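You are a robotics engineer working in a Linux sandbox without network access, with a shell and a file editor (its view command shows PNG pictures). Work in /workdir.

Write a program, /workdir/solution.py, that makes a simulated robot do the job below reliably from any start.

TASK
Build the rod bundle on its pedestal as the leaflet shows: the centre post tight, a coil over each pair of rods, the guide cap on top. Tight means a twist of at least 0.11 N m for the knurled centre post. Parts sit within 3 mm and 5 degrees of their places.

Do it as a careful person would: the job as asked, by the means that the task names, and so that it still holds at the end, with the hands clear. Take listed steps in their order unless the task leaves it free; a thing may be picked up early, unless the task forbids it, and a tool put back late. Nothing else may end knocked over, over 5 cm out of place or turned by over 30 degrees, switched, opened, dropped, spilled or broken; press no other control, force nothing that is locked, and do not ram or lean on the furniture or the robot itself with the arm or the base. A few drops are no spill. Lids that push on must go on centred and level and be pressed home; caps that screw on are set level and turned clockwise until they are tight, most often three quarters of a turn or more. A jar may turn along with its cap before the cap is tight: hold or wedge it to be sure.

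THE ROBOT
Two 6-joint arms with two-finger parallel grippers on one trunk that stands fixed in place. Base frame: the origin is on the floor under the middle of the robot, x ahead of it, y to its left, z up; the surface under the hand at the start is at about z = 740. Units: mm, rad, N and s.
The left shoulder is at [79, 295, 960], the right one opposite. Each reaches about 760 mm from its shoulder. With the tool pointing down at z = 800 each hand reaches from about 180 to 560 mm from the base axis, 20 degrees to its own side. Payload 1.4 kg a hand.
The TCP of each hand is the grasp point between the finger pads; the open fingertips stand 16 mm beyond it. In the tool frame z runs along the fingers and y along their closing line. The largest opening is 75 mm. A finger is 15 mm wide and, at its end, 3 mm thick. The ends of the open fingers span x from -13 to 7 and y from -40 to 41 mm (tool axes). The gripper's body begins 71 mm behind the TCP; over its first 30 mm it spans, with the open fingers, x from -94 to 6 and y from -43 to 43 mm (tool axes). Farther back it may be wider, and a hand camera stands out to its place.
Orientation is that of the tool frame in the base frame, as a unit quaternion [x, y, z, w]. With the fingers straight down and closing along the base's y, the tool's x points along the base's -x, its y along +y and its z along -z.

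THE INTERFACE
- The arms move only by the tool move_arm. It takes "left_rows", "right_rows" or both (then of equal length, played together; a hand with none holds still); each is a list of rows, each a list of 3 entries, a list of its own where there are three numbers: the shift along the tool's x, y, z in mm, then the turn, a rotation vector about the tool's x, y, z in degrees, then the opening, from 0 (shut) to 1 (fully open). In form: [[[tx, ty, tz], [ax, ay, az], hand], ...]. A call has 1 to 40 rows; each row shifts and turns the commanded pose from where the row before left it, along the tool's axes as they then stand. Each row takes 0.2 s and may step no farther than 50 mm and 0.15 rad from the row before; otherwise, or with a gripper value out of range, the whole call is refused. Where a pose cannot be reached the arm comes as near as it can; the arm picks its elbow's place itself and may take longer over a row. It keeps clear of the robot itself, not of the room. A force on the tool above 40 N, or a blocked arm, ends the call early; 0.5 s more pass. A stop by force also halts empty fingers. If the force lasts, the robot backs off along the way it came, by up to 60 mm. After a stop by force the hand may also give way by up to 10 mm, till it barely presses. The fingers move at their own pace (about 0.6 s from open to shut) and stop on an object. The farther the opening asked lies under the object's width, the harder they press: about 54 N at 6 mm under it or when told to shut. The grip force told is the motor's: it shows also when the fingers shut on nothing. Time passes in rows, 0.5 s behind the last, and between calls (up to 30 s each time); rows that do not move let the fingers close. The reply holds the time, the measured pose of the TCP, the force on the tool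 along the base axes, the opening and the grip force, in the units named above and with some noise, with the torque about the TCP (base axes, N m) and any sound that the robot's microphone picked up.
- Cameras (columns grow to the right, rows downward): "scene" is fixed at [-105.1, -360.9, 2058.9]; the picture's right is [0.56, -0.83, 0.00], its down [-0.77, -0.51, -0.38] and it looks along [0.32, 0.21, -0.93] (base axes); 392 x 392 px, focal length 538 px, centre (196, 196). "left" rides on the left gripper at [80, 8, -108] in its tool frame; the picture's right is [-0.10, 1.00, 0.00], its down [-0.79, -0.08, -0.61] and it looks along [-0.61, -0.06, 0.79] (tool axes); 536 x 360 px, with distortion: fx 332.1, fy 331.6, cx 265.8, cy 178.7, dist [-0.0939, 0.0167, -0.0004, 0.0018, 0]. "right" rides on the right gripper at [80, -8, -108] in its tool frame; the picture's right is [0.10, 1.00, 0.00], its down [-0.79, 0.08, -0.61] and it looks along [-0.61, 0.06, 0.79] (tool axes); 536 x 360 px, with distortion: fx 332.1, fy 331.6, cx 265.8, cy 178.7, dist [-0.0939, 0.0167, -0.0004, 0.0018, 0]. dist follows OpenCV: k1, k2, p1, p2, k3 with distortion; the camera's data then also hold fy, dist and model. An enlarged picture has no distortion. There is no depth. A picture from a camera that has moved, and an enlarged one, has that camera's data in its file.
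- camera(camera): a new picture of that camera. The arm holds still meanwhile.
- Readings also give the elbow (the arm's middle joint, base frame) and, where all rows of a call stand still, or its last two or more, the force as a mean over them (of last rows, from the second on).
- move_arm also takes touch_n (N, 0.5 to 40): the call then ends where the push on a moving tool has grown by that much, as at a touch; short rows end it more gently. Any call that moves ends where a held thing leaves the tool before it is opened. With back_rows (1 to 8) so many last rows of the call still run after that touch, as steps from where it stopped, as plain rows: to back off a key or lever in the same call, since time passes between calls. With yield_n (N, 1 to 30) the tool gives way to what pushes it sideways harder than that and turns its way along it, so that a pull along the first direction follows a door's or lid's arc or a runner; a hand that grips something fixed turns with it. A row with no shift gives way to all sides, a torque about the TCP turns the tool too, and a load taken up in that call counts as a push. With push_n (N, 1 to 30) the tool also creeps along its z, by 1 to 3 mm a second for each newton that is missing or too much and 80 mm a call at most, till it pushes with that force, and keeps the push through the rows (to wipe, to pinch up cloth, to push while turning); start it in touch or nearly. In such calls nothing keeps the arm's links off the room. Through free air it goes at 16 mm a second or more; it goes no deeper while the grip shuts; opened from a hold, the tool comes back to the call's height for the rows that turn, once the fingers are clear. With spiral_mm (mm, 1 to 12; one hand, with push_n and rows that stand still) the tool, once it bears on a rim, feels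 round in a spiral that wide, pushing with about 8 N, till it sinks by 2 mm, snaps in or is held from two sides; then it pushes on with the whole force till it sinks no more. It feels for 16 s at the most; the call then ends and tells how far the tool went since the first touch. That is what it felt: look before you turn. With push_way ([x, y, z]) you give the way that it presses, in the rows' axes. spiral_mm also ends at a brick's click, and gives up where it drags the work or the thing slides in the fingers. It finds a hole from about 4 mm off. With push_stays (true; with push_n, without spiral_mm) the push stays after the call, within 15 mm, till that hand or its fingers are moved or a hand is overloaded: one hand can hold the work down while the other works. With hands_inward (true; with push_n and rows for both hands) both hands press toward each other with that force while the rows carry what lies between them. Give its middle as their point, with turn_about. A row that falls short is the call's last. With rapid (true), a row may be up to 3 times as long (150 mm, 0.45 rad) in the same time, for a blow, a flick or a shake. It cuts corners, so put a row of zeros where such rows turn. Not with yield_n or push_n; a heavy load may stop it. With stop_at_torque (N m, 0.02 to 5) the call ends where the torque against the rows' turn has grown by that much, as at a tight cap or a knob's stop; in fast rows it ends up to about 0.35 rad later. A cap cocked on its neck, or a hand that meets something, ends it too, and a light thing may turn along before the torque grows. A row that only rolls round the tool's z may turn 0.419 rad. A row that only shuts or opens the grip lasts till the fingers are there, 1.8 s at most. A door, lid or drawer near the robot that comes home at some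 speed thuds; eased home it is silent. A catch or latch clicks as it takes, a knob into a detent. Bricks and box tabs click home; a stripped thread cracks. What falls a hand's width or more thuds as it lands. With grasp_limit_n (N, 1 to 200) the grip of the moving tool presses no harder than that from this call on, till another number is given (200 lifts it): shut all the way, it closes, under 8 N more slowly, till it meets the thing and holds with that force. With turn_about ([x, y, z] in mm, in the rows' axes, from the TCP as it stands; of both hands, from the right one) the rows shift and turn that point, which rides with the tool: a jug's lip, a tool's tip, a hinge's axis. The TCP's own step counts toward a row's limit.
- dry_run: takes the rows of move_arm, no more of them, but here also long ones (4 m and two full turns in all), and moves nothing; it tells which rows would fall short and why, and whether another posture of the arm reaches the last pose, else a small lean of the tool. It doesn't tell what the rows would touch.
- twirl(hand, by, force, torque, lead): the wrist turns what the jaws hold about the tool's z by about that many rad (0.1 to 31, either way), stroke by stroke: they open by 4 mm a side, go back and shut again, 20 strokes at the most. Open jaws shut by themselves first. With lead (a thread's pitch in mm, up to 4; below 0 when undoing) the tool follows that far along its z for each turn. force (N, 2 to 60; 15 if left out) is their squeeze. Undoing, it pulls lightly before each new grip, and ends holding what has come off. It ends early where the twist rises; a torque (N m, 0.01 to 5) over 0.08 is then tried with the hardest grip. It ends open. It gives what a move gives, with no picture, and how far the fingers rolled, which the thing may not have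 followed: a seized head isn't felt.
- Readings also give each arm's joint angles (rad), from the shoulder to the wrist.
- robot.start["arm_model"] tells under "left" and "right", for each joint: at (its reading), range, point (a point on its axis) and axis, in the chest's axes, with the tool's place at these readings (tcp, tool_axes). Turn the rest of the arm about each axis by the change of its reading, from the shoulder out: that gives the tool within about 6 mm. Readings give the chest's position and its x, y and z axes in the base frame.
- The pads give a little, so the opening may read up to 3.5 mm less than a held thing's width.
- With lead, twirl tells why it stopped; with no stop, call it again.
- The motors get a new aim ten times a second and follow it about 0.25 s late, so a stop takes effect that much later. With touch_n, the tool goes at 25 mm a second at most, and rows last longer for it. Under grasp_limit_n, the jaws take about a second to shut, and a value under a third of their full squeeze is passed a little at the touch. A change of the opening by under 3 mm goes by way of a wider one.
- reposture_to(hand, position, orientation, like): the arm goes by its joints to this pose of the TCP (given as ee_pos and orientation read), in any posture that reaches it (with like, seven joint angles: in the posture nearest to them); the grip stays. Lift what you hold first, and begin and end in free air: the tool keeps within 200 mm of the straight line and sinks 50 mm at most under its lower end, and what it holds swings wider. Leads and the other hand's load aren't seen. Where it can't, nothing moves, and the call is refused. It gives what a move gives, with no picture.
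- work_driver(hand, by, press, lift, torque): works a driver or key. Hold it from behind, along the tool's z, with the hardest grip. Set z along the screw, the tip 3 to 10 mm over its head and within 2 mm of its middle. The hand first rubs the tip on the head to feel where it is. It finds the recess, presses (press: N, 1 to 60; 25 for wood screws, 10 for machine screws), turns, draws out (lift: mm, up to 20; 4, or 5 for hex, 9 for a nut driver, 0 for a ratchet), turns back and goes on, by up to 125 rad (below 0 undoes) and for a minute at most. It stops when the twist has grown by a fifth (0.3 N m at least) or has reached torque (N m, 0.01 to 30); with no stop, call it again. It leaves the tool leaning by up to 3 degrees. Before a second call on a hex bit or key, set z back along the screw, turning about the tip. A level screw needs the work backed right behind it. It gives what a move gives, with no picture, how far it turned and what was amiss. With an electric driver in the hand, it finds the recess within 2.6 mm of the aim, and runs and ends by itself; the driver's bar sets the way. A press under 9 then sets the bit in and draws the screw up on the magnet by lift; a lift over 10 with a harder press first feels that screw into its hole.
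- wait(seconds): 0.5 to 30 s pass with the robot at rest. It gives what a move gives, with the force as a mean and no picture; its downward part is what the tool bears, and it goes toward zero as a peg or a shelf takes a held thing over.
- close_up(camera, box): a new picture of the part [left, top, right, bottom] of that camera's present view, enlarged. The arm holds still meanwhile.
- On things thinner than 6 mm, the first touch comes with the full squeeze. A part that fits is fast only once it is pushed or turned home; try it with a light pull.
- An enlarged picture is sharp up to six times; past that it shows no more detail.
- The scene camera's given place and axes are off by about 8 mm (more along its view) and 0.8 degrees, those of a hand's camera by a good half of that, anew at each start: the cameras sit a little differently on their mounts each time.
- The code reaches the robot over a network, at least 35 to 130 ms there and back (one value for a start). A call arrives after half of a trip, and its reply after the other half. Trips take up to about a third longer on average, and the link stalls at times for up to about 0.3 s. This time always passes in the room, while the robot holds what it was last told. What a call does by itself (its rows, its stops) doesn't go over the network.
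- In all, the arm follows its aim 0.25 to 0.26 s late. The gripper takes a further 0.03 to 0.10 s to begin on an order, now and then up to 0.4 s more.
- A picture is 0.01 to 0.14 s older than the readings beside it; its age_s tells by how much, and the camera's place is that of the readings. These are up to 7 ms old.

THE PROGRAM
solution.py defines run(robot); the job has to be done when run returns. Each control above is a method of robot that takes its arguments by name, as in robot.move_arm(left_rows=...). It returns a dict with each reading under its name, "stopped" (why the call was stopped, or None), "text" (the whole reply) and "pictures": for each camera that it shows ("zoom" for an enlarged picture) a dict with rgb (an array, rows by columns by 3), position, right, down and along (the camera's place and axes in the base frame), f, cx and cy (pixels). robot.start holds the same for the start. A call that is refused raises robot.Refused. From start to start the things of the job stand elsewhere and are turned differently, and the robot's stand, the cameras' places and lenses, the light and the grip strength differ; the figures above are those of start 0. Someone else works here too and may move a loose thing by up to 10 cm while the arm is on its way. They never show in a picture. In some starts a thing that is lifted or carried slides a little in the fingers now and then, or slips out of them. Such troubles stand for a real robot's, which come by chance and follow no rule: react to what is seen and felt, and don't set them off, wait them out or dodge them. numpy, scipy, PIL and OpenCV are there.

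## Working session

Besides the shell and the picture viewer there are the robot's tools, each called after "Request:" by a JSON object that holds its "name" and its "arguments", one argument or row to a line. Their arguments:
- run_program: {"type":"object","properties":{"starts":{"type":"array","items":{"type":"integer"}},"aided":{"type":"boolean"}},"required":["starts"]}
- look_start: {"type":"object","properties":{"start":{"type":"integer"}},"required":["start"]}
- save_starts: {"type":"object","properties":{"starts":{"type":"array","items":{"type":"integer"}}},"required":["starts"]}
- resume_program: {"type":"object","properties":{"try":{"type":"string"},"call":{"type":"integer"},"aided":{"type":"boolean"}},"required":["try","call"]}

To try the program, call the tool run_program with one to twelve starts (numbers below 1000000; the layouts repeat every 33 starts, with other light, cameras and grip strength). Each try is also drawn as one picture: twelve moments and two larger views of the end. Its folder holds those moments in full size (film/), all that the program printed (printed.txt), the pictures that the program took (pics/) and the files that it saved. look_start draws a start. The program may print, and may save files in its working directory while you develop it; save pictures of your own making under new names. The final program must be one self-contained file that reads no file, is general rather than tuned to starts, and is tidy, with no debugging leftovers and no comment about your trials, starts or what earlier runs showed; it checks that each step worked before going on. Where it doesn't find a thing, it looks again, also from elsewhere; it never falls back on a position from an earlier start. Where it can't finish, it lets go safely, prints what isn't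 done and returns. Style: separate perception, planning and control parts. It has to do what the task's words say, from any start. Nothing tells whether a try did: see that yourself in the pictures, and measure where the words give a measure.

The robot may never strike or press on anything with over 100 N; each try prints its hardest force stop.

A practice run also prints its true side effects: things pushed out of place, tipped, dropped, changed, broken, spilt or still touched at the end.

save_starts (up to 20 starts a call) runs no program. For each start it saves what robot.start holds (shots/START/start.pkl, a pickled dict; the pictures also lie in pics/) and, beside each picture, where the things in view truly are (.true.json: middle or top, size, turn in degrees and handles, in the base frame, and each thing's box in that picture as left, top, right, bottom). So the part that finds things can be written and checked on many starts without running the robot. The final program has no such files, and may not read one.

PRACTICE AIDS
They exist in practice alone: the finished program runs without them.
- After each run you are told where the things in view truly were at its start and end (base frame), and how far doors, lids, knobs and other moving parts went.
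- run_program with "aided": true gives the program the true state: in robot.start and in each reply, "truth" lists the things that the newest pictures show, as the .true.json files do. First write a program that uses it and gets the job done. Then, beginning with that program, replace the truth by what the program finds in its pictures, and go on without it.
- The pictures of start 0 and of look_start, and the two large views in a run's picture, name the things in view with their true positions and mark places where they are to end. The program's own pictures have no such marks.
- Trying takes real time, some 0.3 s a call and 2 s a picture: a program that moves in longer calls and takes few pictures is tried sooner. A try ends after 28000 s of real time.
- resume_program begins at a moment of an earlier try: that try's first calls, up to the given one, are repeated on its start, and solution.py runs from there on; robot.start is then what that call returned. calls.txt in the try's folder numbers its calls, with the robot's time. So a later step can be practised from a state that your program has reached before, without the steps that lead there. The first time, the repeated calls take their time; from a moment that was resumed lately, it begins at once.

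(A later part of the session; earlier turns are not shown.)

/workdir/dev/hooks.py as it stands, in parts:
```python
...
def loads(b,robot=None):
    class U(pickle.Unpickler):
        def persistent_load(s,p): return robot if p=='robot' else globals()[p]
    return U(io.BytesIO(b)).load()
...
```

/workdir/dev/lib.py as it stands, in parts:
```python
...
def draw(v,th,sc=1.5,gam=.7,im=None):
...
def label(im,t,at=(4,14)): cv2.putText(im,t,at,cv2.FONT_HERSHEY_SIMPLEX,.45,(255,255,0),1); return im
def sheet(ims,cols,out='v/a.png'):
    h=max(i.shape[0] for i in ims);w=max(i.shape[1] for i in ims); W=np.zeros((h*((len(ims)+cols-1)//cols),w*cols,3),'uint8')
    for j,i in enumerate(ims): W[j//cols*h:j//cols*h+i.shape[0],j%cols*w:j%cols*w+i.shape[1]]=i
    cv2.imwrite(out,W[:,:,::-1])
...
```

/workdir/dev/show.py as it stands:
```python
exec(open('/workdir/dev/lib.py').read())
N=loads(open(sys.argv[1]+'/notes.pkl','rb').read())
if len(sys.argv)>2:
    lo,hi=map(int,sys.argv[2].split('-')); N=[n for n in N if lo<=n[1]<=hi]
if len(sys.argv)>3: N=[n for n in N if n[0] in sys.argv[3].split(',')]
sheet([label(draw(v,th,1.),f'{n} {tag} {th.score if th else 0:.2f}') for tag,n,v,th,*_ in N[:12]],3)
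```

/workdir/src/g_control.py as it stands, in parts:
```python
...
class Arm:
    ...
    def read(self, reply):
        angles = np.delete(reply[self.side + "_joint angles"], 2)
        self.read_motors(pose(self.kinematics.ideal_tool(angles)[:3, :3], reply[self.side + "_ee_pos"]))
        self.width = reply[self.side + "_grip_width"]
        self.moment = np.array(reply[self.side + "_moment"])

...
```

```bash
cd /workdir && sed -n '571,620p;961,978p' runs/052_start177/notes.txt | grep -v " tip: \|arrived" | cut -c1-125 | sed -n '1,26p;48,70p'; python dev/show.py runs/052_start177 400-515 held >/dev/null; python - <<'EOF'
exec(open('/workdir/dev/lib.py').read())
N=loads(open('runs/052_start177/notes.pkl','rb').read())
N=[n for n in N if n[0]=='held' and 400<n[1]<520]
pick=[0,1,3,6,9,14,20,30]+[i for i,n in enumerate(N) if n[1]>488][:4]
sheet([label(draw(N[i][2],N[i][3],.75),f'{N[i][1]} {N[i][3].score:.2f}') for i in pick],4)
EOF
```

```text
[488 792s] place: rod [436.  147.6 749.2] 0 10.81
[491 807s] held: rod [437.4 143.2 842.2] tilt 1.3 sc 0.60/26 [ 0.1 -0.  -0.1  0.   0.6  0.1]
[491 807s] see: rack [460.4 204.9 758.3] tilt 0.3 sc 0.93/28 [ 2.2  0.5  2.1  0.1 -0.3  0.1]
[492 809s] peck: [ 4.4  3.2 11.1] [-2.1 -6.8  5.9]
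[493 809s] held: rod [439.3 150.3 836.7] tilt 2.0 sc 0.57/24 [ 0.1 -0.  -0.2  0.   0.2 -0. ]
[493 809s] see: rack [458.3 204.3 756. ] tilt 0.1 sc 0.93/26 [ 0.1 -0.2 -0.2 -0.1 -0.   0.2]
[493 809s] foot: None [ 5.   3.3 11.8]
[493 809s] miss: [5.  3.3 0. ] 0.14 False False
[494 812s] peck: [ 3.9 -1.6 13. ] [0.4 2.6 6.1]
[495 812s] held: rod [436.2 145.4 837.2] tilt 2.5 sc 0.57/25 [ 0.1 -0.  -0.1  0.   0.1 -0. ]
[495 812s] see: rack [457.9 205.2 756.4] tilt 0.0 sc 0.93/26 [-0.3  0.7  0.3 -0.  -0.   0.2]
[495 812s] foot: None [ 2.8 -3.1 11.8]
[495 812s] miss: [ 2.8 -3.1  0. ] 0.33 False False
[496 814s] peck: [ 3.2 -0.9 12.9] [-0.3  0.4  5.6]
[497 814s] held: rod [434.1 147.6 837.3] tilt 3.1 sc 0.67/28 [ 0.  -0.  -0.1  0.   0.1  0.1]
[497 814s] see: rack [459.  204.4 756.6] tilt 0.0 sc 0.90/26 [ 0.8 -0.1  0.5 -0.1 -0.1  0.1]
[497 814s] foot: None [ 0.5  0.  11.7]
[497 814s] miss: [0.5 0.  0. ] 0.04 False False
[498 817s] peck: [ 1.   1.1 12.1] [-2.6 -9.1  6.1]
[499 817s] held: rod [433.8 147.7 836.8] tilt 3.2 sc 0.56/24 [ 0.  -0.  -0.   0.  -0.1  0.2]
[499 817s] see: rack [460.2 202.9 756. ] tilt 0.1 sc 0.94/29 [ 2.  -1.5 -0.2 -0.1 -0.  -0. ]
[499 817s] foot: None [-0.9  1.9 11.8]
[499 817s] miss: [-0.9  1.9  0. ] -0.27 False False
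[500 820s] peck: [-2.4  3.  14.3] [0.  1.4 6.3]
[501 820s] held: rod [432.8 148.  837.7] tilt 2.5 sc 0.64/28 [ 0.2 -0.  -0.1  0.   0.1  0.2]
[501 820s] see: rack [460.5 203.4 756.5] tilt 0.1 sc 0.94/29 [ 2.3 -1.   0.3 -0.1 -0.1 -0. ]
[509 831s] miss: [ 0.1 -0.7  0. ] -0.19 False False
[510 832s] place: rod [436.  147.6 749.2] 0 10.60
[705 1160s] grasp: left cost 30.4 w 7/17 pitch -50 h 71 rod [536.6 -62.2 742.7] tilt 89.4 sc 0.91/88
[707 1166s] above: rod [536.  -61.3 743.2] tilt 88.9 sc 1.00/54 [ 0.   1.2  1.   0.6 -0.5 -0. ]
[712 1171s] closed: 6.50 [ 2.3 -1.8  1.3  0.   0.  -0.2]
[714 1173s] place: rod [480.3 261.6 748.3] 0 9.65
[716 1182s] held: rod [478.9 261.5 855.2] tilt 1.3 sc 0.74/43 [ 1.4  0.1 -0.5 -0.  -0.8  0.2]
[716 1182s] see: rack [457.4 204.4 753.3] tilt 0.2 sc 0.96/55 [-1.2 -0.2 -2.3  0.4 -0.1 -0.2]
[717 1185s] peck: [  0.7   1.5 -12.1] [1.2 0.1 1. ]
[718 1185s] held: rod [479.8 262.3 810.1] tilt 0.7 sc 0.75/39 [ 0.   0.  -0.2 -0.  -0.   0.1]
[718 1185s] see: rack [457.3 205.  754.9] tilt 0.5 sc 0.85/34 [-1.2  0.5 -0.8 -0.1 -0.1 -0. ]
[718 1185s] foot: None [  0.3   0.8 -13.3]
[719 1186s] sink: [ 1.5  0.3 -0.3] 0.00 [1.8 2.1 3.9]
[722 1190s] grasp: left cost 9.2 w 7/31 pitch 20 h 76 rod [480.2 261.9 808.3] tilt 0.3 sc 0.00/0
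[725 1199s] above: rod [479.5 261.8 807.9] tilt 0.4 sc 0.90/60 [-0.5  0.6 -0.4  0.7 -0.2  0. ]
[729 1204s] closed: 6.60 [-0.3 -0.4 -0.5  0.   0.3  0.2]
[731 1206s] place: rod [458.3 -21.2 785.9] 8 7.40
```

View /workdir/v/a.png

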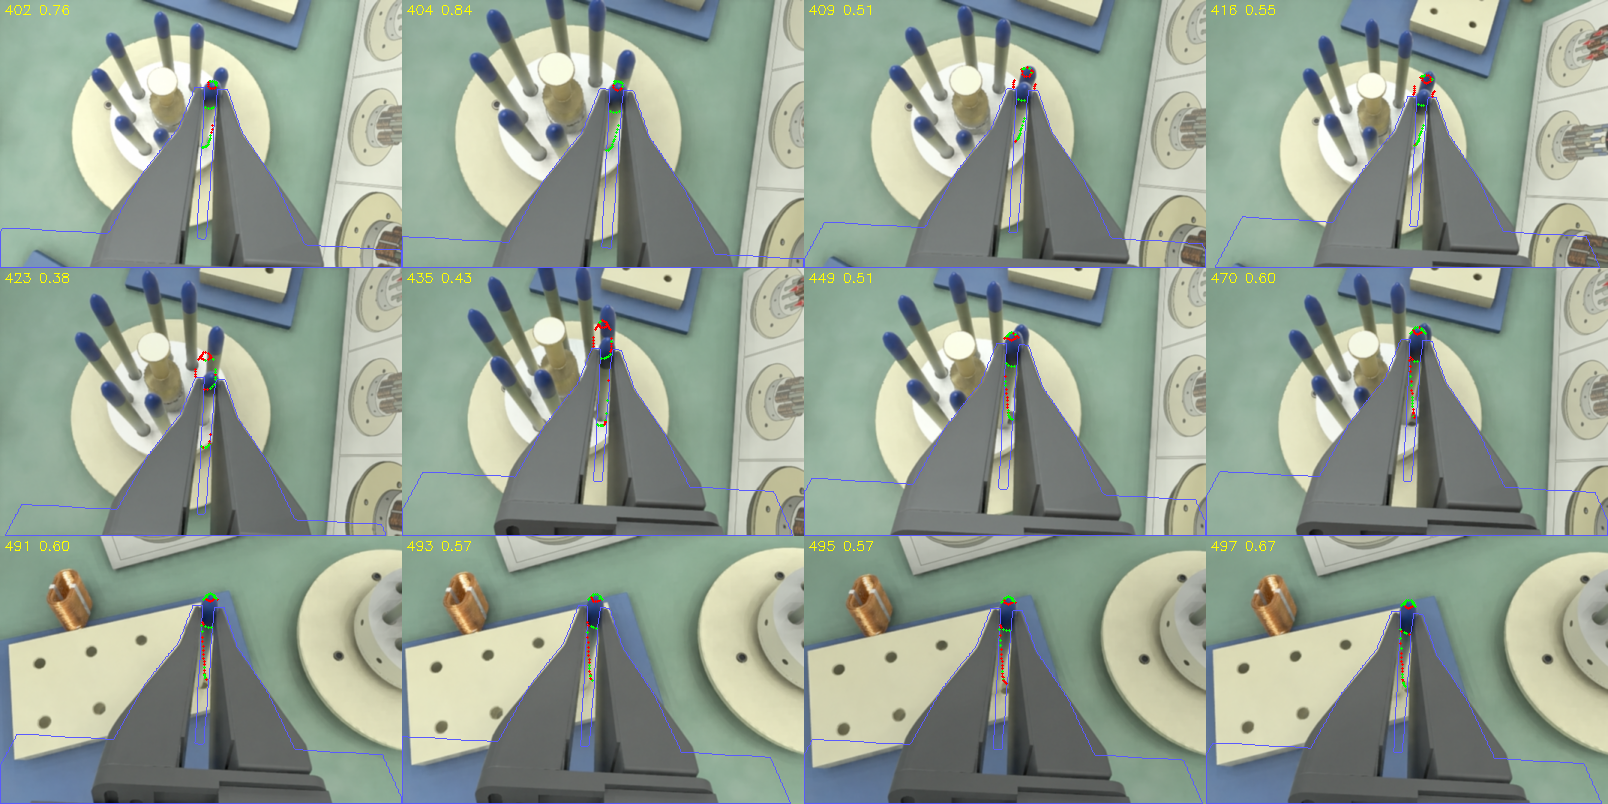

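```bash
cd /workdir && ls && wc -l src/*.py && cat final.sh
```

```text
build.sh
dev
final.sh
final_v1.py
final_v2.py
final_v3.py
mont.py
pics
runs
shots
solution.py
src
src_old1
src_old10
src_old11
src_old12
src_old13
src_old14
src_old2
src_old3
src_old4
src_old5
src_old6
src_old7
src_old8
src_old9
start0
tab.py
v
   105 src/a_geometry.py
   440 src/b_shapes.py
   130 src/c_robot.py
   169 src/d_vision.py
   481 src/e_finding.py
   740 src/f_planning.py
   202 src/g_control.py
   679 src/h_job.py
  2946 total
#!/bin/bash
cd /workdir
cat src/*.py | grep -v '^ *note(' > solution.py
python -c "compile(open('solution.py').read(),'s','exec')"; wc -l solution.py; grep -n "note\b\|remember" solution.py
true
```

```bash
cd /workdir && grep -n "class \|def " src/*.py | head -300
```

```text
src/a_geometry.py:22:def pose(R, p=(0, 0, 0)):
src/a_geometry.py:29:def shift(p):
src/a_geometry.py:33:def rise(height):
src/a_geometry.py:37:def turn(axis, angle):
src/a_geometry.py:45:def inverse(T):
src/a_geometry.py:50:def apply(T, P):
src/a_geometry.py:56:def twist(x):
src/a_geometry.py:61:def untwist(T):
src/a_geometry.py:65:def unit(v):
src/a_geometry.py:70:def distance(a, b):
src/a_geometry.py:74:def angle_between(a, b):
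src/a_geometry.py:78:def aligning(a, b):
src/a_geometry.py:83:def turned_about(T, rotation, point):
src/a_geometry.py:87:def spread(T, mm, degrees, frame=None):
src/a_geometry.py:98:def grid(*axes):
src/a_geometry.py:103:def hand_down(yaw, pitch):
src/b_shapes.py:12:def edge_samples(P, tangent, outward, eye, change):
src/b_shapes.py:18:def circle(radius, centre, count):
src/b_shapes.py:23:def ring_edge(radius, centre, count, eye, change=ANY, outward=None):
src/b_shapes.py:29:def line_edge(a, b, outward, count, eye, change=ANY):
src/b_shapes.py:33:def flank_edges(cone, eye, count, change=ANY, centre=(0, 0, 0)):
src/b_shapes.py:46:def box_edges(centre, half, eye, count, change):
src/b_shapes.py:58:def joined_distance(*outside):
src/b_shapes.py:63:def box_distance(P, centre, half):
src/b_shapes.py:67:def box_corners(centre, half):
src/b_shapes.py:71:def resting(yaws, tilts=(0,), headings=(0,)):
src/b_shapes.py:76:def all_ways(yaws=(0,), steepest=180, step=15):
src/b_shapes.py:93:class Grip:
src/b_shapes.py:104:    def frames(self):
src/b_shapes.py:111:class Shape:
src/b_shapes.py:131:    def __init__(self):
src/b_shapes.py:138:    def convex_pieces(self):
src/b_shapes.py:141:    def standing(self, posture, floor):
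src/b_shapes.py:146:    def coloured(self, T):
src/b_shapes.py:150:    def spheres(self, T):
src/b_shapes.py:156:    def distance(self, P):
src/b_shapes.py:162:    def edges(self, eye):
src/b_shapes.py:168:class Pedestal(Shape):
src/b_shapes.py:177:    def convex_pieces(self):
src/b_shapes.py:180:    def socket(self):
src/b_shapes.py:183:    def distance(self, P):
src/b_shapes.py:188:    def edges(self, eye):
src/b_shapes.py:200:class Rack(Shape):
src/b_shapes.py:208:    def border(self, gap):
src/b_shapes.py:214:    def convex_pieces(self):
src/b_shapes.py:217:    def distance(self, P):
src/b_shapes.py:221:    def edges(self, eye):
src/b_shapes.py:225:class Leaflet(Shape):
src/b_shapes.py:231:    def sheet(self, across, up):
src/b_shapes.py:234:    def convex_pieces(self):
src/b_shapes.py:238:    def distance(self, P):
src/b_shapes.py:243:class Collar(Shape):
src/b_shapes.py:256:    def coloured(self, T):
src/b_shapes.py:260:    def edges(self, eye):
src/b_shapes.py:264:class Cap(Shape):
src/b_shapes.py:277:    def edges(self, eye):
src/b_shapes.py:281:class Post(Shape):
src/b_shapes.py:297:class Rod(Shape):
src/b_shapes.py:316:    def edges(self, eye):
src/b_shapes.py:326:class Coil(Shape):
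src/b_shapes.py:342:    def outline(self, radius, z):
src/b_shapes.py:346:    def convex_pieces(self):
src/b_shapes.py:349:    def spheres(self, T):
src/b_shapes.py:353:    def distance(self, P):
src/b_shapes.py:358:    def rounded_rim(self, side, eye):
src/b_shapes.py:369:    def edges(self, eye):
src/b_shapes.py:382:class Fingertips(Shape):
src/b_shapes.py:385:    def __init__(self, opening):
src/b_shapes.py:389:    def convex_pieces(self):
src/b_shapes.py:392:    def distance(self, P):
src/b_shapes.py:395:    def edges(self, eye):
src/b_shapes.py:413:class Thing:
src/b_shapes.py:425:    def middle(self):
src/b_shapes.py:429:    def tilt(self):
src/b_shapes.py:433:    def top(self):
src/b_shapes.py:436:    def pieces(self):
src/b_shapes.py:439:    def distance(self, P):
src/c_robot.py:6:class Kinematics:
src/c_robot.py:18:    def __init__(self, side):
src/c_robot.py:23:    def links(self, q):
src/c_robot.py:36:    def ideal_tool(self, q):
src/c_robot.py:39:    def ideal_joints(self, T):
src/c_robot.py:56:    def gravity_torque(self, q):
src/c_robot.py:66:    def _ends(self):
src/c_robot.py:69:    def tool(self, q, torque=None):
src/c_robot.py:75:    def joints(self, T):
src/c_robot.py:81:    def margin(self, q):
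src/c_robot.py:87:class Gripper:
src/c_robot.py:95:    def __init__(self, camera_place):
src/c_robot.py:109:    def spheres(self, opening):
src/c_robot.py:113:    def pieces(self, opening):
src/c_robot.py:122:def arm_spheres(kinematics, q):
src/d_vision.py:6:def camera_pose(picture):
src/d_vision.py:11:class View:
src/d_vision.py:17:    def __init__(self, picture, camera):
src/d_vision.py:24:    def eye(self):
src/d_vision.py:27:    def project(self, P):
src/d_vision.py:31:    def rays(self, pixels):
src/d_vision.py:35:    def at_height(self, pixels, z):
src/d_vision.py:39:    def scale(self, point):
src/d_vision.py:43:    def silhouette(self, pieces):
src/d_vision.py:50:    def without(self, pieces, border=2):
src/d_vision.py:56:    def among(self, things):
src/d_vision.py:62:    def patch(self, layer, point, mm, pixels):
src/d_vision.py:71:    def lookup(self, layer, pixels, outside=0):
src/d_vision.py:77:    def shows(self, P):
src/d_vision.py:81:def visible_edges(view, shape, T):
src/d_vision.py:97:def match_edges(view, T, edges, window, shadowed=False):
src/d_vision.py:122:def fit_edges(view, thing):
src/d_vision.py:152:def merit(fit):
src/d_vision.py:157:def refit(view, thing, mm, degrees):
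src/d_vision.py:162:def refit_nearby(view, thing, mm, degrees):
src/e_finding.py:6:def colour_features(image):
src/e_finding.py:12:class Palette:
src/e_finding.py:15:    def __init__(self, views):
src/e_finding.py:20:    def masks(self, view):
src/e_finding.py:35:def blob_places(view, mask, shape):
src/e_finding.py:51:def outline_guesses(view, mask, shape, place, stands):
src/e_finding.py:69:def best_spin(view, fit):
src/e_finding.py:76:def recognise(view, mask, shape, place, postures, floors, tries=4):
src/e_finding.py:95:def colour_share(view, masks, thing):
src/e_finding.py:104:def fit_in_all(views, thing):
src/e_finding.py:113:def recognise_anyhow(views, shape, place):
src/e_finding.py:132:def find_fingertips(view, opening):
src/e_finding.py:144:def find_leaflet(views):
src/e_finding.py:149:    def border(gap):
src/e_finding.py:165:def table_bounds(views):
src/e_finding.py:174:def bare_spots(views):
src/e_finding.py:183:def update_stock(scene, views, shape, upset=False):
src/e_finding.py:219:def racked_rods(rack, places=RACK.PLACES):
src/e_finding.py:224:def nose_absent(view, masks, rod):
src/e_finding.py:231:def find_rack(scene, view, masks, near, places):
src/e_finding.py:238:    def ranked(T, steps, counts, gap):
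src/e_finding.py:257:def spot_rack(scene, views):
src/e_finding.py:268:def bar_likeness(view, masks):
src/e_finding.py:281:def may_rest(scene, poses):
src/e_finding.py:289:def pierces(scene, poses):
src/e_finding.py:295:def trace_rod(scene, views, pixel):
src/e_finding.py:316:def stray_noses(scene, view, masks, known):
src/e_finding.py:335:def update_rods(scene, view, masks):
src/e_finding.py:350:def pinched(shape, T, frame):
src/e_finding.py:358:def nose_slide(view, masks, T):
src/e_finding.py:375:def foot_support(view, rod):
src/e_finding.py:386:def fit_held(view, masks, tool, held):
src/e_finding.py:411:def foot_on(view, T, level):
src/e_finding.py:427:def with_foot_at(T, foot):
src/e_finding.py:434:class Sighting:
src/e_finding.py:442:def agreeing(sightings):
src/e_finding.py:450:def calibrate(sightings):
src/e_finding.py:467:    def pedestal_pose(x):
src/e_finding.py:470:    def residuals(x):
src/f_planning.py:6:class Setback(Exception):
src/f_planning.py:10:class Scene:
src/f_planning.py:18:    def __init__(self):
src/f_planning.py:26:    def loose(self, shape):
src/f_planning.py:29:    def fitted(self, shape):
src/f_planning.py:33:    def bases(self):
src/f_planning.py:37:    def all_but(self, thing):
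src/f_planning.py:40:    def missing(self, shape):
src/f_planning.py:43:    def rods_in(self, rack):
src/f_planning.py:46:    def holder(self, part):
src/f_planning.py:50:    def places_taken(self, rack):
src/f_planning.py:54:    def move_rack(self, rack, seen):
src/f_planning.py:60:    def lose(self, thing):
src/f_planning.py:65:    def forget(self, thing):
src/f_planning.py:70:    def distrust(self, thing):
src/f_planning.py:78:    def letdowns(self, thing):
src/f_planning.py:82:    def is_covered(self, part):
src/f_planning.py:87:    def floors(self, shape=None, point=None):
src/f_planning.py:98:    def on_table(self, P):
src/f_planning.py:103:    def body_distance(self, P):
src/f_planning.py:109:    def gap_to_things(self, spheres, ignore=()):
src/f_planning.py:125:    def gaps_at(self, P, ignore=()):
src/f_planning.py:129:    def sight_gaps(self, eyes, P, ignore=()):
src/f_planning.py:134:    def singled_out(self, view, part):
src/f_planning.py:139:    def unhidden(self, view, target=None):
src/f_planning.py:148:def gap_to_table(spheres):
src/f_planning.py:154:def carried(T, spheres):
src/f_planning.py:160:def hand_spheres(arm, q, opening, load=None):
src/f_planning.py:168:def gap_as_read(scene, arm, q, opening):
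src/f_planning.py:176:def hand_clearance(scene, arm, q, opening=0.0):
src/f_planning.py:182:def height_to_clear(scene, arm, opening):
src/f_planning.py:192:def joint_line(kinematics, a, b, step, angle=0.13):
src/f_planning.py:200:def elbow_line(a, b):
src/f_planning.py:205:def tool_line(kinematics, a, b, step):
src/f_planning.py:212:def plan_route(scene, arm, goal, wanted=18.0):
src/f_planning.py:216:    def gaps(q):
src/f_planning.py:219:    def exits(q, floor):
src/f_planning.py:234:    def shortfall(a, b, step):
src/f_planning.py:259:def paced(scene, arm, path):
src/f_planning.py:266:def viewpoints(scene, arm, point, ranges, gap=25.0):
src/f_planning.py:285:def spread_out(q, count):
src/f_planning.py:306:class Seat:
src/f_planning.py:318:    def pose(self):
src/f_planning.py:322:    def mouth(self):
src/f_planning.py:326:    def height(self, part):
src/f_planning.py:330:    def depth(self, part):
src/f_planning.py:334:    def stops(self, part, height):
src/f_planning.py:339:    def inside(self):
src/f_planning.py:344:    def offset(self):
src/f_planning.py:349:    def skew(self):
src/f_planning.py:354:    def measured(self):
src/f_planning.py:358:    def doubt(self):
src/f_planning.py:363:    def clear_height(self, drop):
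src/f_planning.py:368:def plan_seats(scene, arms, shape):
src/f_planning.py:394:class Grasp:
src/f_planning.py:402:def working_costs(scene, arm, tools, heights, opening, part=None, pinch=False):
src/f_planning.py:425:def sight_costs(scene, arm, tools, point, part=None):
src/f_planning.py:434:def seating_costs(scene, arm, seat, frames, width):
src/f_planning.py:447:def all_grasps(arms, shape):
src/f_planning.py:452:def batches(grasps):
src/f_planning.py:459:def that_take(scene, grasps, part):
src/f_planning.py:471:def that_seat(scene, grasps, seat):
src/f_planning.py:480:def cheapest(grasps):
src/f_planning.py:484:def plan_hover(grasp, part):
src/f_planning.py:492:def plan_seating(scene, arm, seat):
src/f_planning.py:502:def free_spots(scene, shape, near):
src/f_planning.py:513:def resting_seats(scene, shape, near):
src/f_planning.py:523:def plan_laying_down(scene, arm, onward=()):
src/f_planning.py:547:def plan_delivery(scene, grasps, onward, seat):
src/f_planning.py:565:def plan_fetch(scene, arms, parts, seat):
src/f_planning.py:580:class Push:
src/f_planning.py:588:    def pose(self, along):
src/f_planning.py:592:def plan_push(scene, arms, part, point, way, length):
src/f_planning.py:620:def plan_correction(scene, arms, seat, extra):
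src/f_planning.py:635:def plan_pulls(scene, arm, rod):
src/f_planning.py:653:def plan_freeing(scene, arms, part):
src/f_planning.py:677:def side_view(scene, arm, thing, point, unlike, slant=0.7, ranges=(190, 240, 320)):
src/f_planning.py:691:def plan_search(scene, arms):
src/f_planning.py:710:def plan_look(scene, arms, parts, point, unlike):
src/f_planning.py:729:def plan_stroke(scene, arms, post):
src/g_control.py:6:class Stopped(Setback):
src/g_control.py:10:class Cramped(Stopped):
src/g_control.py:14:class Arm:
src/g_control.py:21:    def __init__(self, robot, side):
src/g_control.py:39:    def read(self, reply):
src/g_control.py:45:    def read_motors(self, reading):
src/g_control.py:52:    def joints(self):
src/g_control.py:56:    def tool(self):
src/g_control.py:60:    def load(self):
src/g_control.py:65:    def holds(self):
src/g_control.py:69:    def reluctance(self, q):
src/g_control.py:73:    def raised(self, swing, yaw=0.0, pitch=15 * DEG, radius=260.0, height=290.0):
src/g_control.py:81:    def look(self, point=None, mm=None):
src/g_control.py:96:    def reseat(self, view, joints):
src/g_control.py:103:    def anchor(self):
src/g_control.py:107:    def send(self, rows, may_stop=False, **options):
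src/g_control.py:124:    def sag(self, q):
src/g_control.py:131:    def rows(self, path, rest=0, pace=1):
src/g_control.py:145:    def follow(self, path, rest=0, **options):
src/g_control.py:148:    def travel(self, scene, goal, opening=None):
src/g_control.py:170:    def straight(self, goal, step=10.0, **options):
src/g_control.py:174:    def settle(self, goal, tolerance=1.0, point=(0, 0, 0), tries=4):
src/g_control.py:182:    def peck(self, aim):
src/g_control.py:195:    def relax(self):
src/g_control.py:200:    def set_opening(self, opening, **options):
src/h_job.py:6:class Unfinished(Exception):
src/h_job.py:10:class Job:
src/h_job.py:19:    def __init__(self, robot):
src/h_job.py:27:    def park(self, arm):
src/h_job.py:32:    def nearest(self, point):
src/h_job.py:36:    def take_over(self, arm):
src/h_job.py:43:    def survey_poses(self, arm):
src/h_job.py:51:    def sweep(self, arm):
src/h_job.py:60:    def find_fingers(self, arm, shots):
src/h_job.py:71:    def sight_pedestal(self, arm, view, joints, place, floors):
src/h_job.py:77:    def wide_views(self, shots):
src/h_job.py:81:    def take_stock(self, shots):
src/h_job.py:93:    def prepare(self):
src/h_job.py:123:    def search(self, shape):
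src/h_job.py:140:    def among(self, view, target=None):
src/h_job.py:145:    def see(self, view, thing, mm=1.5, degrees=1.0):
src/h_job.py:151:    def aligned(self, view, *others):
src/h_job.py:160:    def look_aside(self, arm, thing, point, unlike, mm, *view_options):
src/h_job.py:169:    def close_look(self, arm, part, unlike=()):
src/h_job.py:174:    def inspect_rack(self, arm, rack, unlike):
src/h_job.py:186:    def inspect_stray(self, arm, rod, unlike):
src/h_job.py:197:    def inspect_part(self, arm, part, unlike):
src/h_job.py:220:    def inspect(self, arm, part, unlike):
src/h_job.py:231:    def check_hold(self, arm, view):
src/h_job.py:239:    def confirm(self, arm, view, seat):
src/h_job.py:250:    def review(self, seats, arm=None):
src/h_job.py:267:    def choose(self, seat):
src/h_job.py:291:    def push(self, push, part):
src/h_job.py:319:    def take(self, grasp, part):
src/h_job.py:351:    def line_up(self, arm, seat):
src/h_job.py:371:    def rod_foot(self, arm, view, mouth):
src/h_job.py:388:    def enter(self, arm, seat):
src/h_job.py:426:    def sink(self, arm, seat, goal, drop):
src/h_job.py:442:    def place(self, arm, seat):
src/h_job.py:465:    def presume(self, seat):
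src/h_job.py:471:    def lay_down(self, arm, onward=()):
src/h_job.py:482:    def deliver(self, seat):
src/h_job.py:502:    def verify(self, seat, arm=None):
src/h_job.py:512:    def correct(self, seat):
src/h_job.py:523:    def fit(self, seat):
src/h_job.py:528:    def tighten(self, arm, post):
src/h_job.py:542:    def screw_down(self, seat):
src/h_job.py:580:    def screw_on(self, seat):
src/h_job.py:593:    def recover(self, seat):
```

```bash
cd /workdir && sed -n 88,130p src/b_shapes.py && sed -n 278,325p src/b_shapes.py && sed -n 390,580p src/f_planning.py
```

```text
PAD = np.array([1.0, 0.0, 8.0])   # the middle of the finger pads in the tool's frame
TIP = np.array([1.6, 0.0, 14.0])  # the same for the ends of the fingers


@dataclass(frozen=True)
class Grip:
    """A way to hold a thing: the pads at a height on its axis, the hand at any of these angles to it."""

    height: float
    width: float
    cost: float = 0.0
    spins: range = range(0, 360, 15)
    pitches: range = range(-30, 91, 10)
    depth: float = 8.0  # how far the fingertips reach past the axis
    lying: float = 0.0  # degrees by which all this is turned about the thing's x

    def frames(self):
        """Poses of the tool in the thing's frame."""
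        spin, pitch = grid(self.spins, self.pitches)
        return (turn("x", self.lying * DEG) @ rise(self.height) @ hand_down(spin * DEG, pitch * DEG)
                @ shift((-PAD[0], 0, self.depth - 16)))


class Shape:
    """A kind of thing in its own frame.  By default it is a stack of cones along z."""

    name = colour = ""
    count = 1
    cones = rims = ()
    postures = resting((0,))      # how it is mostly found
    upsets = np.zeros((0, 4, 4))  # how else it may come to rest on the table
    any_postures = all_ways()
    spins = (0,)                  # turns about z that the outline doesn't tell apart
    blur = 0.05                   # how far its edges may lie from the model's
    weight = 0.0                  # in N
    peck = (4.0, 3.0)             # how deep and how hard it is tried against its seat, in mm and N
    grips = ()
    lean = np.inf                 # how far the hand may lean when it fits it
    alike = resting((0,))         # turns that leave it the same
    foot = np.zeros(3)            # the middle of its underside
    play = (0.3, 0.3)             # how far it may be off its seat, in mm and degrees along each axis
    limits = None                 # for a loose fit, the shift and the turn past which it is pushed into place

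        return np.vstack([super().edges(eye)] + [ring_edge(self.HOLE, c, 12, eye) for c in HOLES])


class Post(Shape):
    """Origin in the middle of the underside."""

    name, colour = "post", "brass"
    LENGTH, THREAD, LEAD = 64.0, 5.0, 1.25
    LOOSE = 38.0  # an opening at which the fingers swing freely round it
    cones = ((11, 0, 11, 26), (11, 26, 5, 30), (5, 30, 5, 61), (8, 61, 8, LENGTH))
    rims = ((11, 0), (11, 26), (8, 61), (8, LENGTH - 0.7))
    postures = np.vstack([resting((0,)), resting((0,), (60, 94), range(0, 360, 15))])
    weight, play = 1.0, ((0.4, 0.4, 1.5), 0.5)
    lean = 55 * DEG  # past that, the camera is too low to tell how far off the stud is
    grips = (Grip(17, 22), Grip(14, 22, 1, depth=5), Grip(21, 22, 1.5, depth=5), Grip(62, 16, 9),
             Grip(11, 22, 2, pitches=range(100, 211, 10)))
    alike = resting(range(0, 360, 15))


class Rod(Shape):
    """Origin in the middle of the lower end; the blue nose is at the top."""

    name, colour, count = "rod", "blue", 8
    RADIUS, LENGTH, NOSE, TAPER, TIP = 3.7, 120.0, 100.0, 113.0, 1.5
    BLUE = 109.0  # the middle of the nose
    cones = ((RADIUS, 0, RADIUS, TAPER), (RADIUS, TAPER, TIP, LENGTH))
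    blur = 0.15
    weight, play = 0.5, (0.4, (1.2, 1.2, 0.1))
    # The lower it is held, the more the hand leans, or the rod's upper part would stand before the fingers.
    grips = tuple(Grip(height, 7.4, (100 - height) / 60, pitches=range(least, 91, 10))
                  for height, least in ((100, -10), (88, 0), (76, 10), (64, 20), (52, 30)))
    # A rod on the table is taken with the very corners of the fingertips.
    grips += tuple(Grip(height, 7.4, 2, (0 if pitch > 0 else 180,), (pitch,),
                        (1.3 - (4.7 if pitch % 180 < 90 else 6) * abs(np.cos(pitch * DEG))) / abs(np.sin(pitch * DEG)))
                   for height in (15, 40, 64, 82, 100)
                   for pitch in (-116, -103, -90, -80, -70, -60, -50, 64, 72, 80, 90, 103, 116, 130))
    alike = resting(range(0, 360, 15))

    def edges(self, eye):
        count = 4 + int(60 * min(angle_between(-eye, UP * self.NOSE - eye), 0.5))
        return np.vstack([flank_edges((self.RADIUS, 0, self.RADIUS, self.NOSE), eye, count),
                          flank_edges((self.RADIUS, self.NOSE, self.RADIUS, self.TAPER), eye, 5, LESS_BLUE),
                          flank_edges((self.RADIUS, self.TAPER, self.TIP, self.LENGTH), eye, 4, LESS_BLUE),
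                          ring_edge(self.TIP, UP * self.LENGTH, 12, eye, LESS_BLUE, UP),
                          ring_edge(self.RADIUS, UP * self.NOSE, 20, eye, LESS_BLUE, -UP),
                          ring_edge(self.RADIUS, (0, 0, 0), 24, eye)])


    return sorted(seats, key=lambda seat: seat.pose[:3, 3] @ (-1, 0.3, 0))


@dataclass
class Grasp:
    cost: float
    arm: "Arm"
    frame: np.ndarray  # of the tool, in the part's frame
    width: float
    opening: float


def working_costs(scene, arm, tools, heights, opening, part=None, pinch=False):
    """What it costs to work at each tool pose and straight above it; infinite without reach or room.

    With pinch, the fingers shut so far that nothing else may stand between them."""
    _, first, same = np.unique(np.rint(tools[:, :3] * (300, 300, 300, 3)).reshape(-1, 12) + 0.0, axis=0,
                               return_index=True, return_inverse=True)
    tools, costs = tools[first], np.full(len(first), np.inf)
    q = arm.kinematics.joints(rise(heights)[:, None] @ tools)
    margin = arm.kinematics.margin(q).min(0)
    good = np.flatnonzero((margin > 0.07) & (tools[:, 2, 2] < 0.1))
    spheres = hand_spheres(arm, q[:, good], opening)
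    room = np.minimum(scene.gap_to_things(spheres, [part]), gap_as_read(scene, arm, q[:, good], opening) + 1).min(0)
    tight = gap_to_table(spheres).min(0)
    if pinch:
        room = np.minimum(room, scene.gap_to_things(hand_spheres(arm, q[0, good], 0.0), [part]))
    if part is not None:
        tight = np.minimum(tight, (part.distance(spheres[..., :3]) - spheres[..., 3]).min((0, 2)))
    lean = angle_between(tools[good, :3, 2], -UP)
    cost = (0.22 / margin[good]) ** 2 + 10 / np.maximum(room, 0.1) + 2 / np.maximum(tight, 0.1) + (lean / 0.8) ** 2
    costs[good] = np.where((room > 1.2) & (tight > 0.8), cost + arm.reluctance(q[-1, good]), np.inf)
    return costs[same.ravel()]


def sight_costs(scene, arm, tools, point, part=None):
    """What it costs that the camera, at each tool pose, sees a point badly or not at all."""
    cameras = tools @ arm.mount
    seen = apply(inverse(cameras), [point])[:, 0]
    gaps = scene.sight_gaps(cameras[:, :3, 3], [point], [part])[:, 0]
    upward = -seen[:, 1] / seen[:, 2]
    return np.interp(upward, (0.25, 0.43, 0.47, 0.51, 0.55), (0, 0.8, 2, 5, 20)) + 0.4 * np.clip(6 - gaps, 0, 8)


def seating_costs(scene, arm, seat, frames, width):
    """Costs for each way to hold a part, each like turn of its seat, and each drop."""
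    tools = (seat.pose @ seat.shape.alike @ frames[:, None]).reshape(-1, 4, 4)
    costs = np.stack([working_costs(scene, arm, tools, np.array([drop, seat.clear_height(drop)]), width + RELEASE,
                                    pinch=seat.shape is ROD) + (drop / 30) ** 2 for drop in seat.drops], -1)
    if seat.base:
        costs[angle_between(tools[:, :3, 2], -UP) > seat.shape.lean] = np.inf
    good = np.isfinite(costs).any(1)
    lever = distance(apply(tools[good], [-np.array(Kinematics.TCP)])[:, 0, :2], seat.mouth[:2])
    costs[good] += (sight_costs(scene, arm, rise(seat.entry) @ tools[good], seat.mouth) + (lever / 60) ** 2)[:, None]
    return costs.reshape(len(frames), len(seat.shape.alike), -1)


def all_grasps(arms, shape):
    return [Grasp(grip.cost, arm, frame, grip.width, Gripper.FULL)
            for arm in arms for grip in shape.grips for frame in grip.frames()]


def batches(grasps):
    """Grasps in groups of the same arm and width, each with its frames."""
    for arm, width in {(grasp.arm, grasp.width): None for grasp in grasps}:
        batch = [grasp for grasp in grasps if grasp.arm is arm and grasp.width == width]
        yield arm, width, batch, np.array([grasp.frame for grasp in batch])


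def that_take(scene, grasps, part):
    """Those of the grasps that can take a part as it lies, with the cost of that added."""
    found = []
    for arm, width, batch, frames in batches([] if scene.is_covered(part) else grasps):
        openings = np.minimum(width + np.array([24, 16, 10]), Gripper.FULL)
        costs = np.array([working_costs(scene, arm, part.pose @ frames, np.array([0, 20, LIFT]), opening, part,
                                        pinch=part.shape is ROD) + 12 / (opening - width) for opening in openings])
        found += [replace(grasp, cost=grasp.cost + cost.min(), opening=openings[np.argmin(cost)])
                  for grasp, cost in zip(batch, costs.T) if np.isfinite(cost.min())]
    return found


def that_seat(scene, grasps, seat):
    """Those of the grasps that can bring a part to a seat, with the cost of that added."""
    found = []
    for arm, width, batch, frames in batches(grasps):
        costs = seating_costs(scene, arm, seat, frames, width).min((1, 2))
        found += [replace(grasp, cost=grasp.cost + cost) for grasp, cost in zip(batch, costs) if np.isfinite(cost)]
    return found


def cheapest(grasps):
    return min(grasps, key=lambda grasp: grasp.cost, default=Grasp(np.inf, None, None, 0, 0))


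def plan_hover(grasp, part):
    """Joint angles from which the hand comes down on a part: over all of it, if that is within reach."""
    goal, kinematics = part.pose @ grasp.frame, grasp.arm.kinematics
    over = apply(part.pose, part.shape.corners)[:, 2].max() + 18 - apply(goal, PAD)[2]
    q = kinematics.joints(rise(np.linspace(max(over, LIFT), LIFT, 4)) @ goal)
    return q[np.argmax(kinematics.margin(q) > 0.05)]


def plan_seating(scene, arm, seat):
    """The held part, described in that like turn which suits the seat best; the drop; and their cost."""
    costs = seating_costs(scene, arm, seat, inverse(arm.held.pose)[None], arm.width)[0]
    best, drop = np.unravel_index(np.argmin(costs), costs.shape)
    alike = seat.shape.alike[best]
    both = np.kron(np.eye(2), alike[:3, :3])
    held = replace(arm.held, pose=arm.held.pose @ inverse(alike), cov=both @ arm.held.cov @ both.T)
    return held, seat.drops[drop], costs.min()


def free_spots(scene, shape, near):
    """Bare places on the table with room for a part, the nearest to a point first."""
    spots = scene.spots[scene.spots[:, 3] > shape.size / 2 + 12, :3]
    spots = spots[scene.gap_to_things(np.c_[spots, 0 * spots[:, 0] + shape.size / 2][:, None]) > 20]
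    chosen = []
    for spot in spots[np.argsort(distance(spots, near))]:
        if len(chosen) < 14 and all(distance(spot, other) > 55 for other in chosen):
            chosen.append(spot)
    return chosen


def resting_seats(scene, shape, near):
    """Where a part may be set down upright, to be taken anew."""
    if shape is ROD:
        return [Seat(ROD, rack, shift(place - UP * RACK.DEPTH), RACK.DEPTH) for rack in scene.loose(RACK)
                for place in RACK.PLACES
                if all(distance(rod.pose[:3, 3], apply(rack.pose, place)) > 25 for rod in scene.loose(ROD))]
    return [Seat(shape, None, shift(spot - shape.foot) @ turned) for spot in free_spots(scene, shape, near)
            for turned in resting(range(0, 180, 30) if shape is COIL else (0,))]


def plan_laying_down(scene, arm, onward=()):
    """A pose of the tool at which the held part, however it sits in the fingers, just touches a bare spot.

    If it can be, the part then lies so that one of the onward grasps can take it."""
    shape = arm.held.shape
    yaw, pitch = grid(range(-150, 181, 30), range(-40, 81, 5))
    hands = hand_down(yaw * DEG, pitch * DEG)
    parts = apply(hands, np.vstack(arm.held.pieces()))
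    heights = parts.mean(1)[:, 2] - parts[..., 2].min(1)
    spots = free_spots(scene, shape, (arm.tool[:3, 3] + (280, 0, TABLE_Z)) / 2)[:8]
    if not spots:
        raise Setback("there is no bare spot on the table")
    tools = np.vstack([shift(spot - np.c_[parts.mean(1)[:, :2], parts[..., 2].min(1)]) @ hands for spot in spots])
    costs = np.tile(heights - heights.min(), len(spots))
    low = costs < 25
    costs[low] += working_costs(scene, arm, tools[low], np.array([0, LIFT]), arm.width + RELEASE)
    costs[~low] = np.inf
    best = [i for i in np.argsort(costs)[:40] if costs[i] < costs.min() + 8]
    if not best:
        raise Setback(f"the {shape.name} can't be laid down")
    after = [min(cheapest(that_take(scene, onward, Thing(shape, tools[i] @ arm.held.pose))).cost, 60) for i in best]
    return tools[best[np.argmin(costs[best] + after)]]


def plan_delivery(scene, grasps, onward, seat):
    """The best of the grasps for a seat, and the seat to go to with it: that one or a resting place.

    Onward are all the grasps that could bring a part to the seat."""
    best = cheapest(that_seat(scene, grasps, seat)), seat
    least = cheapest(onward).cost
    if best[0].cost > cheapest(grasps).cost + least + RELAY + 5:
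        onward = [grasp for grasp in onward if grasp.cost < least + 4]
        rests = [(cheapest(that_take(scene, onward, Thing(seat.shape, rest.pose))).cost + RELAY, rest)
                 for rest in resting_seats(scene, seat.shape, seat.pose[:3, 3] * (0.8, 0.5, 1))]
        for cost, rest in sorted(rests, key=lambda entry: entry[0]):
            if cost + cheapest(grasps).cost + 2 < best[0].cost:
                first = cheapest(that_seat(scene, grasps, rest))
                if first.cost + cost < best[0].cost:
                    best = replace(first, cost=first.cost + cost), rest
    return best


def plan_fetch(scene, arms, parts, seat):
    """Which of the parts to take for a seat, and how.  The last resort is a grasp to move a part to a better spot."""
    grasps = all_grasps(arms, seat.shape)
    onward = that_seat(scene, grasps, seat)
    least = cheapest(onward).cost
    options = [(cheapest(that_take(scene, onward, part)), part) for part in parts]
    for part in parts:
        if min(grasp.cost for grasp, _ in options) > least + RELAY + 8:
            possible = that_take(scene, grasps, part)
            options.append((plan_delivery(scene, possible, onward, seat)[0], part))
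            options.append((replace(cheapest(possible), cost=cheapest(possible).cost + 100), part))
    return min(options, key=lambda option: option[0].cost)


@dataclass
class Push:
```

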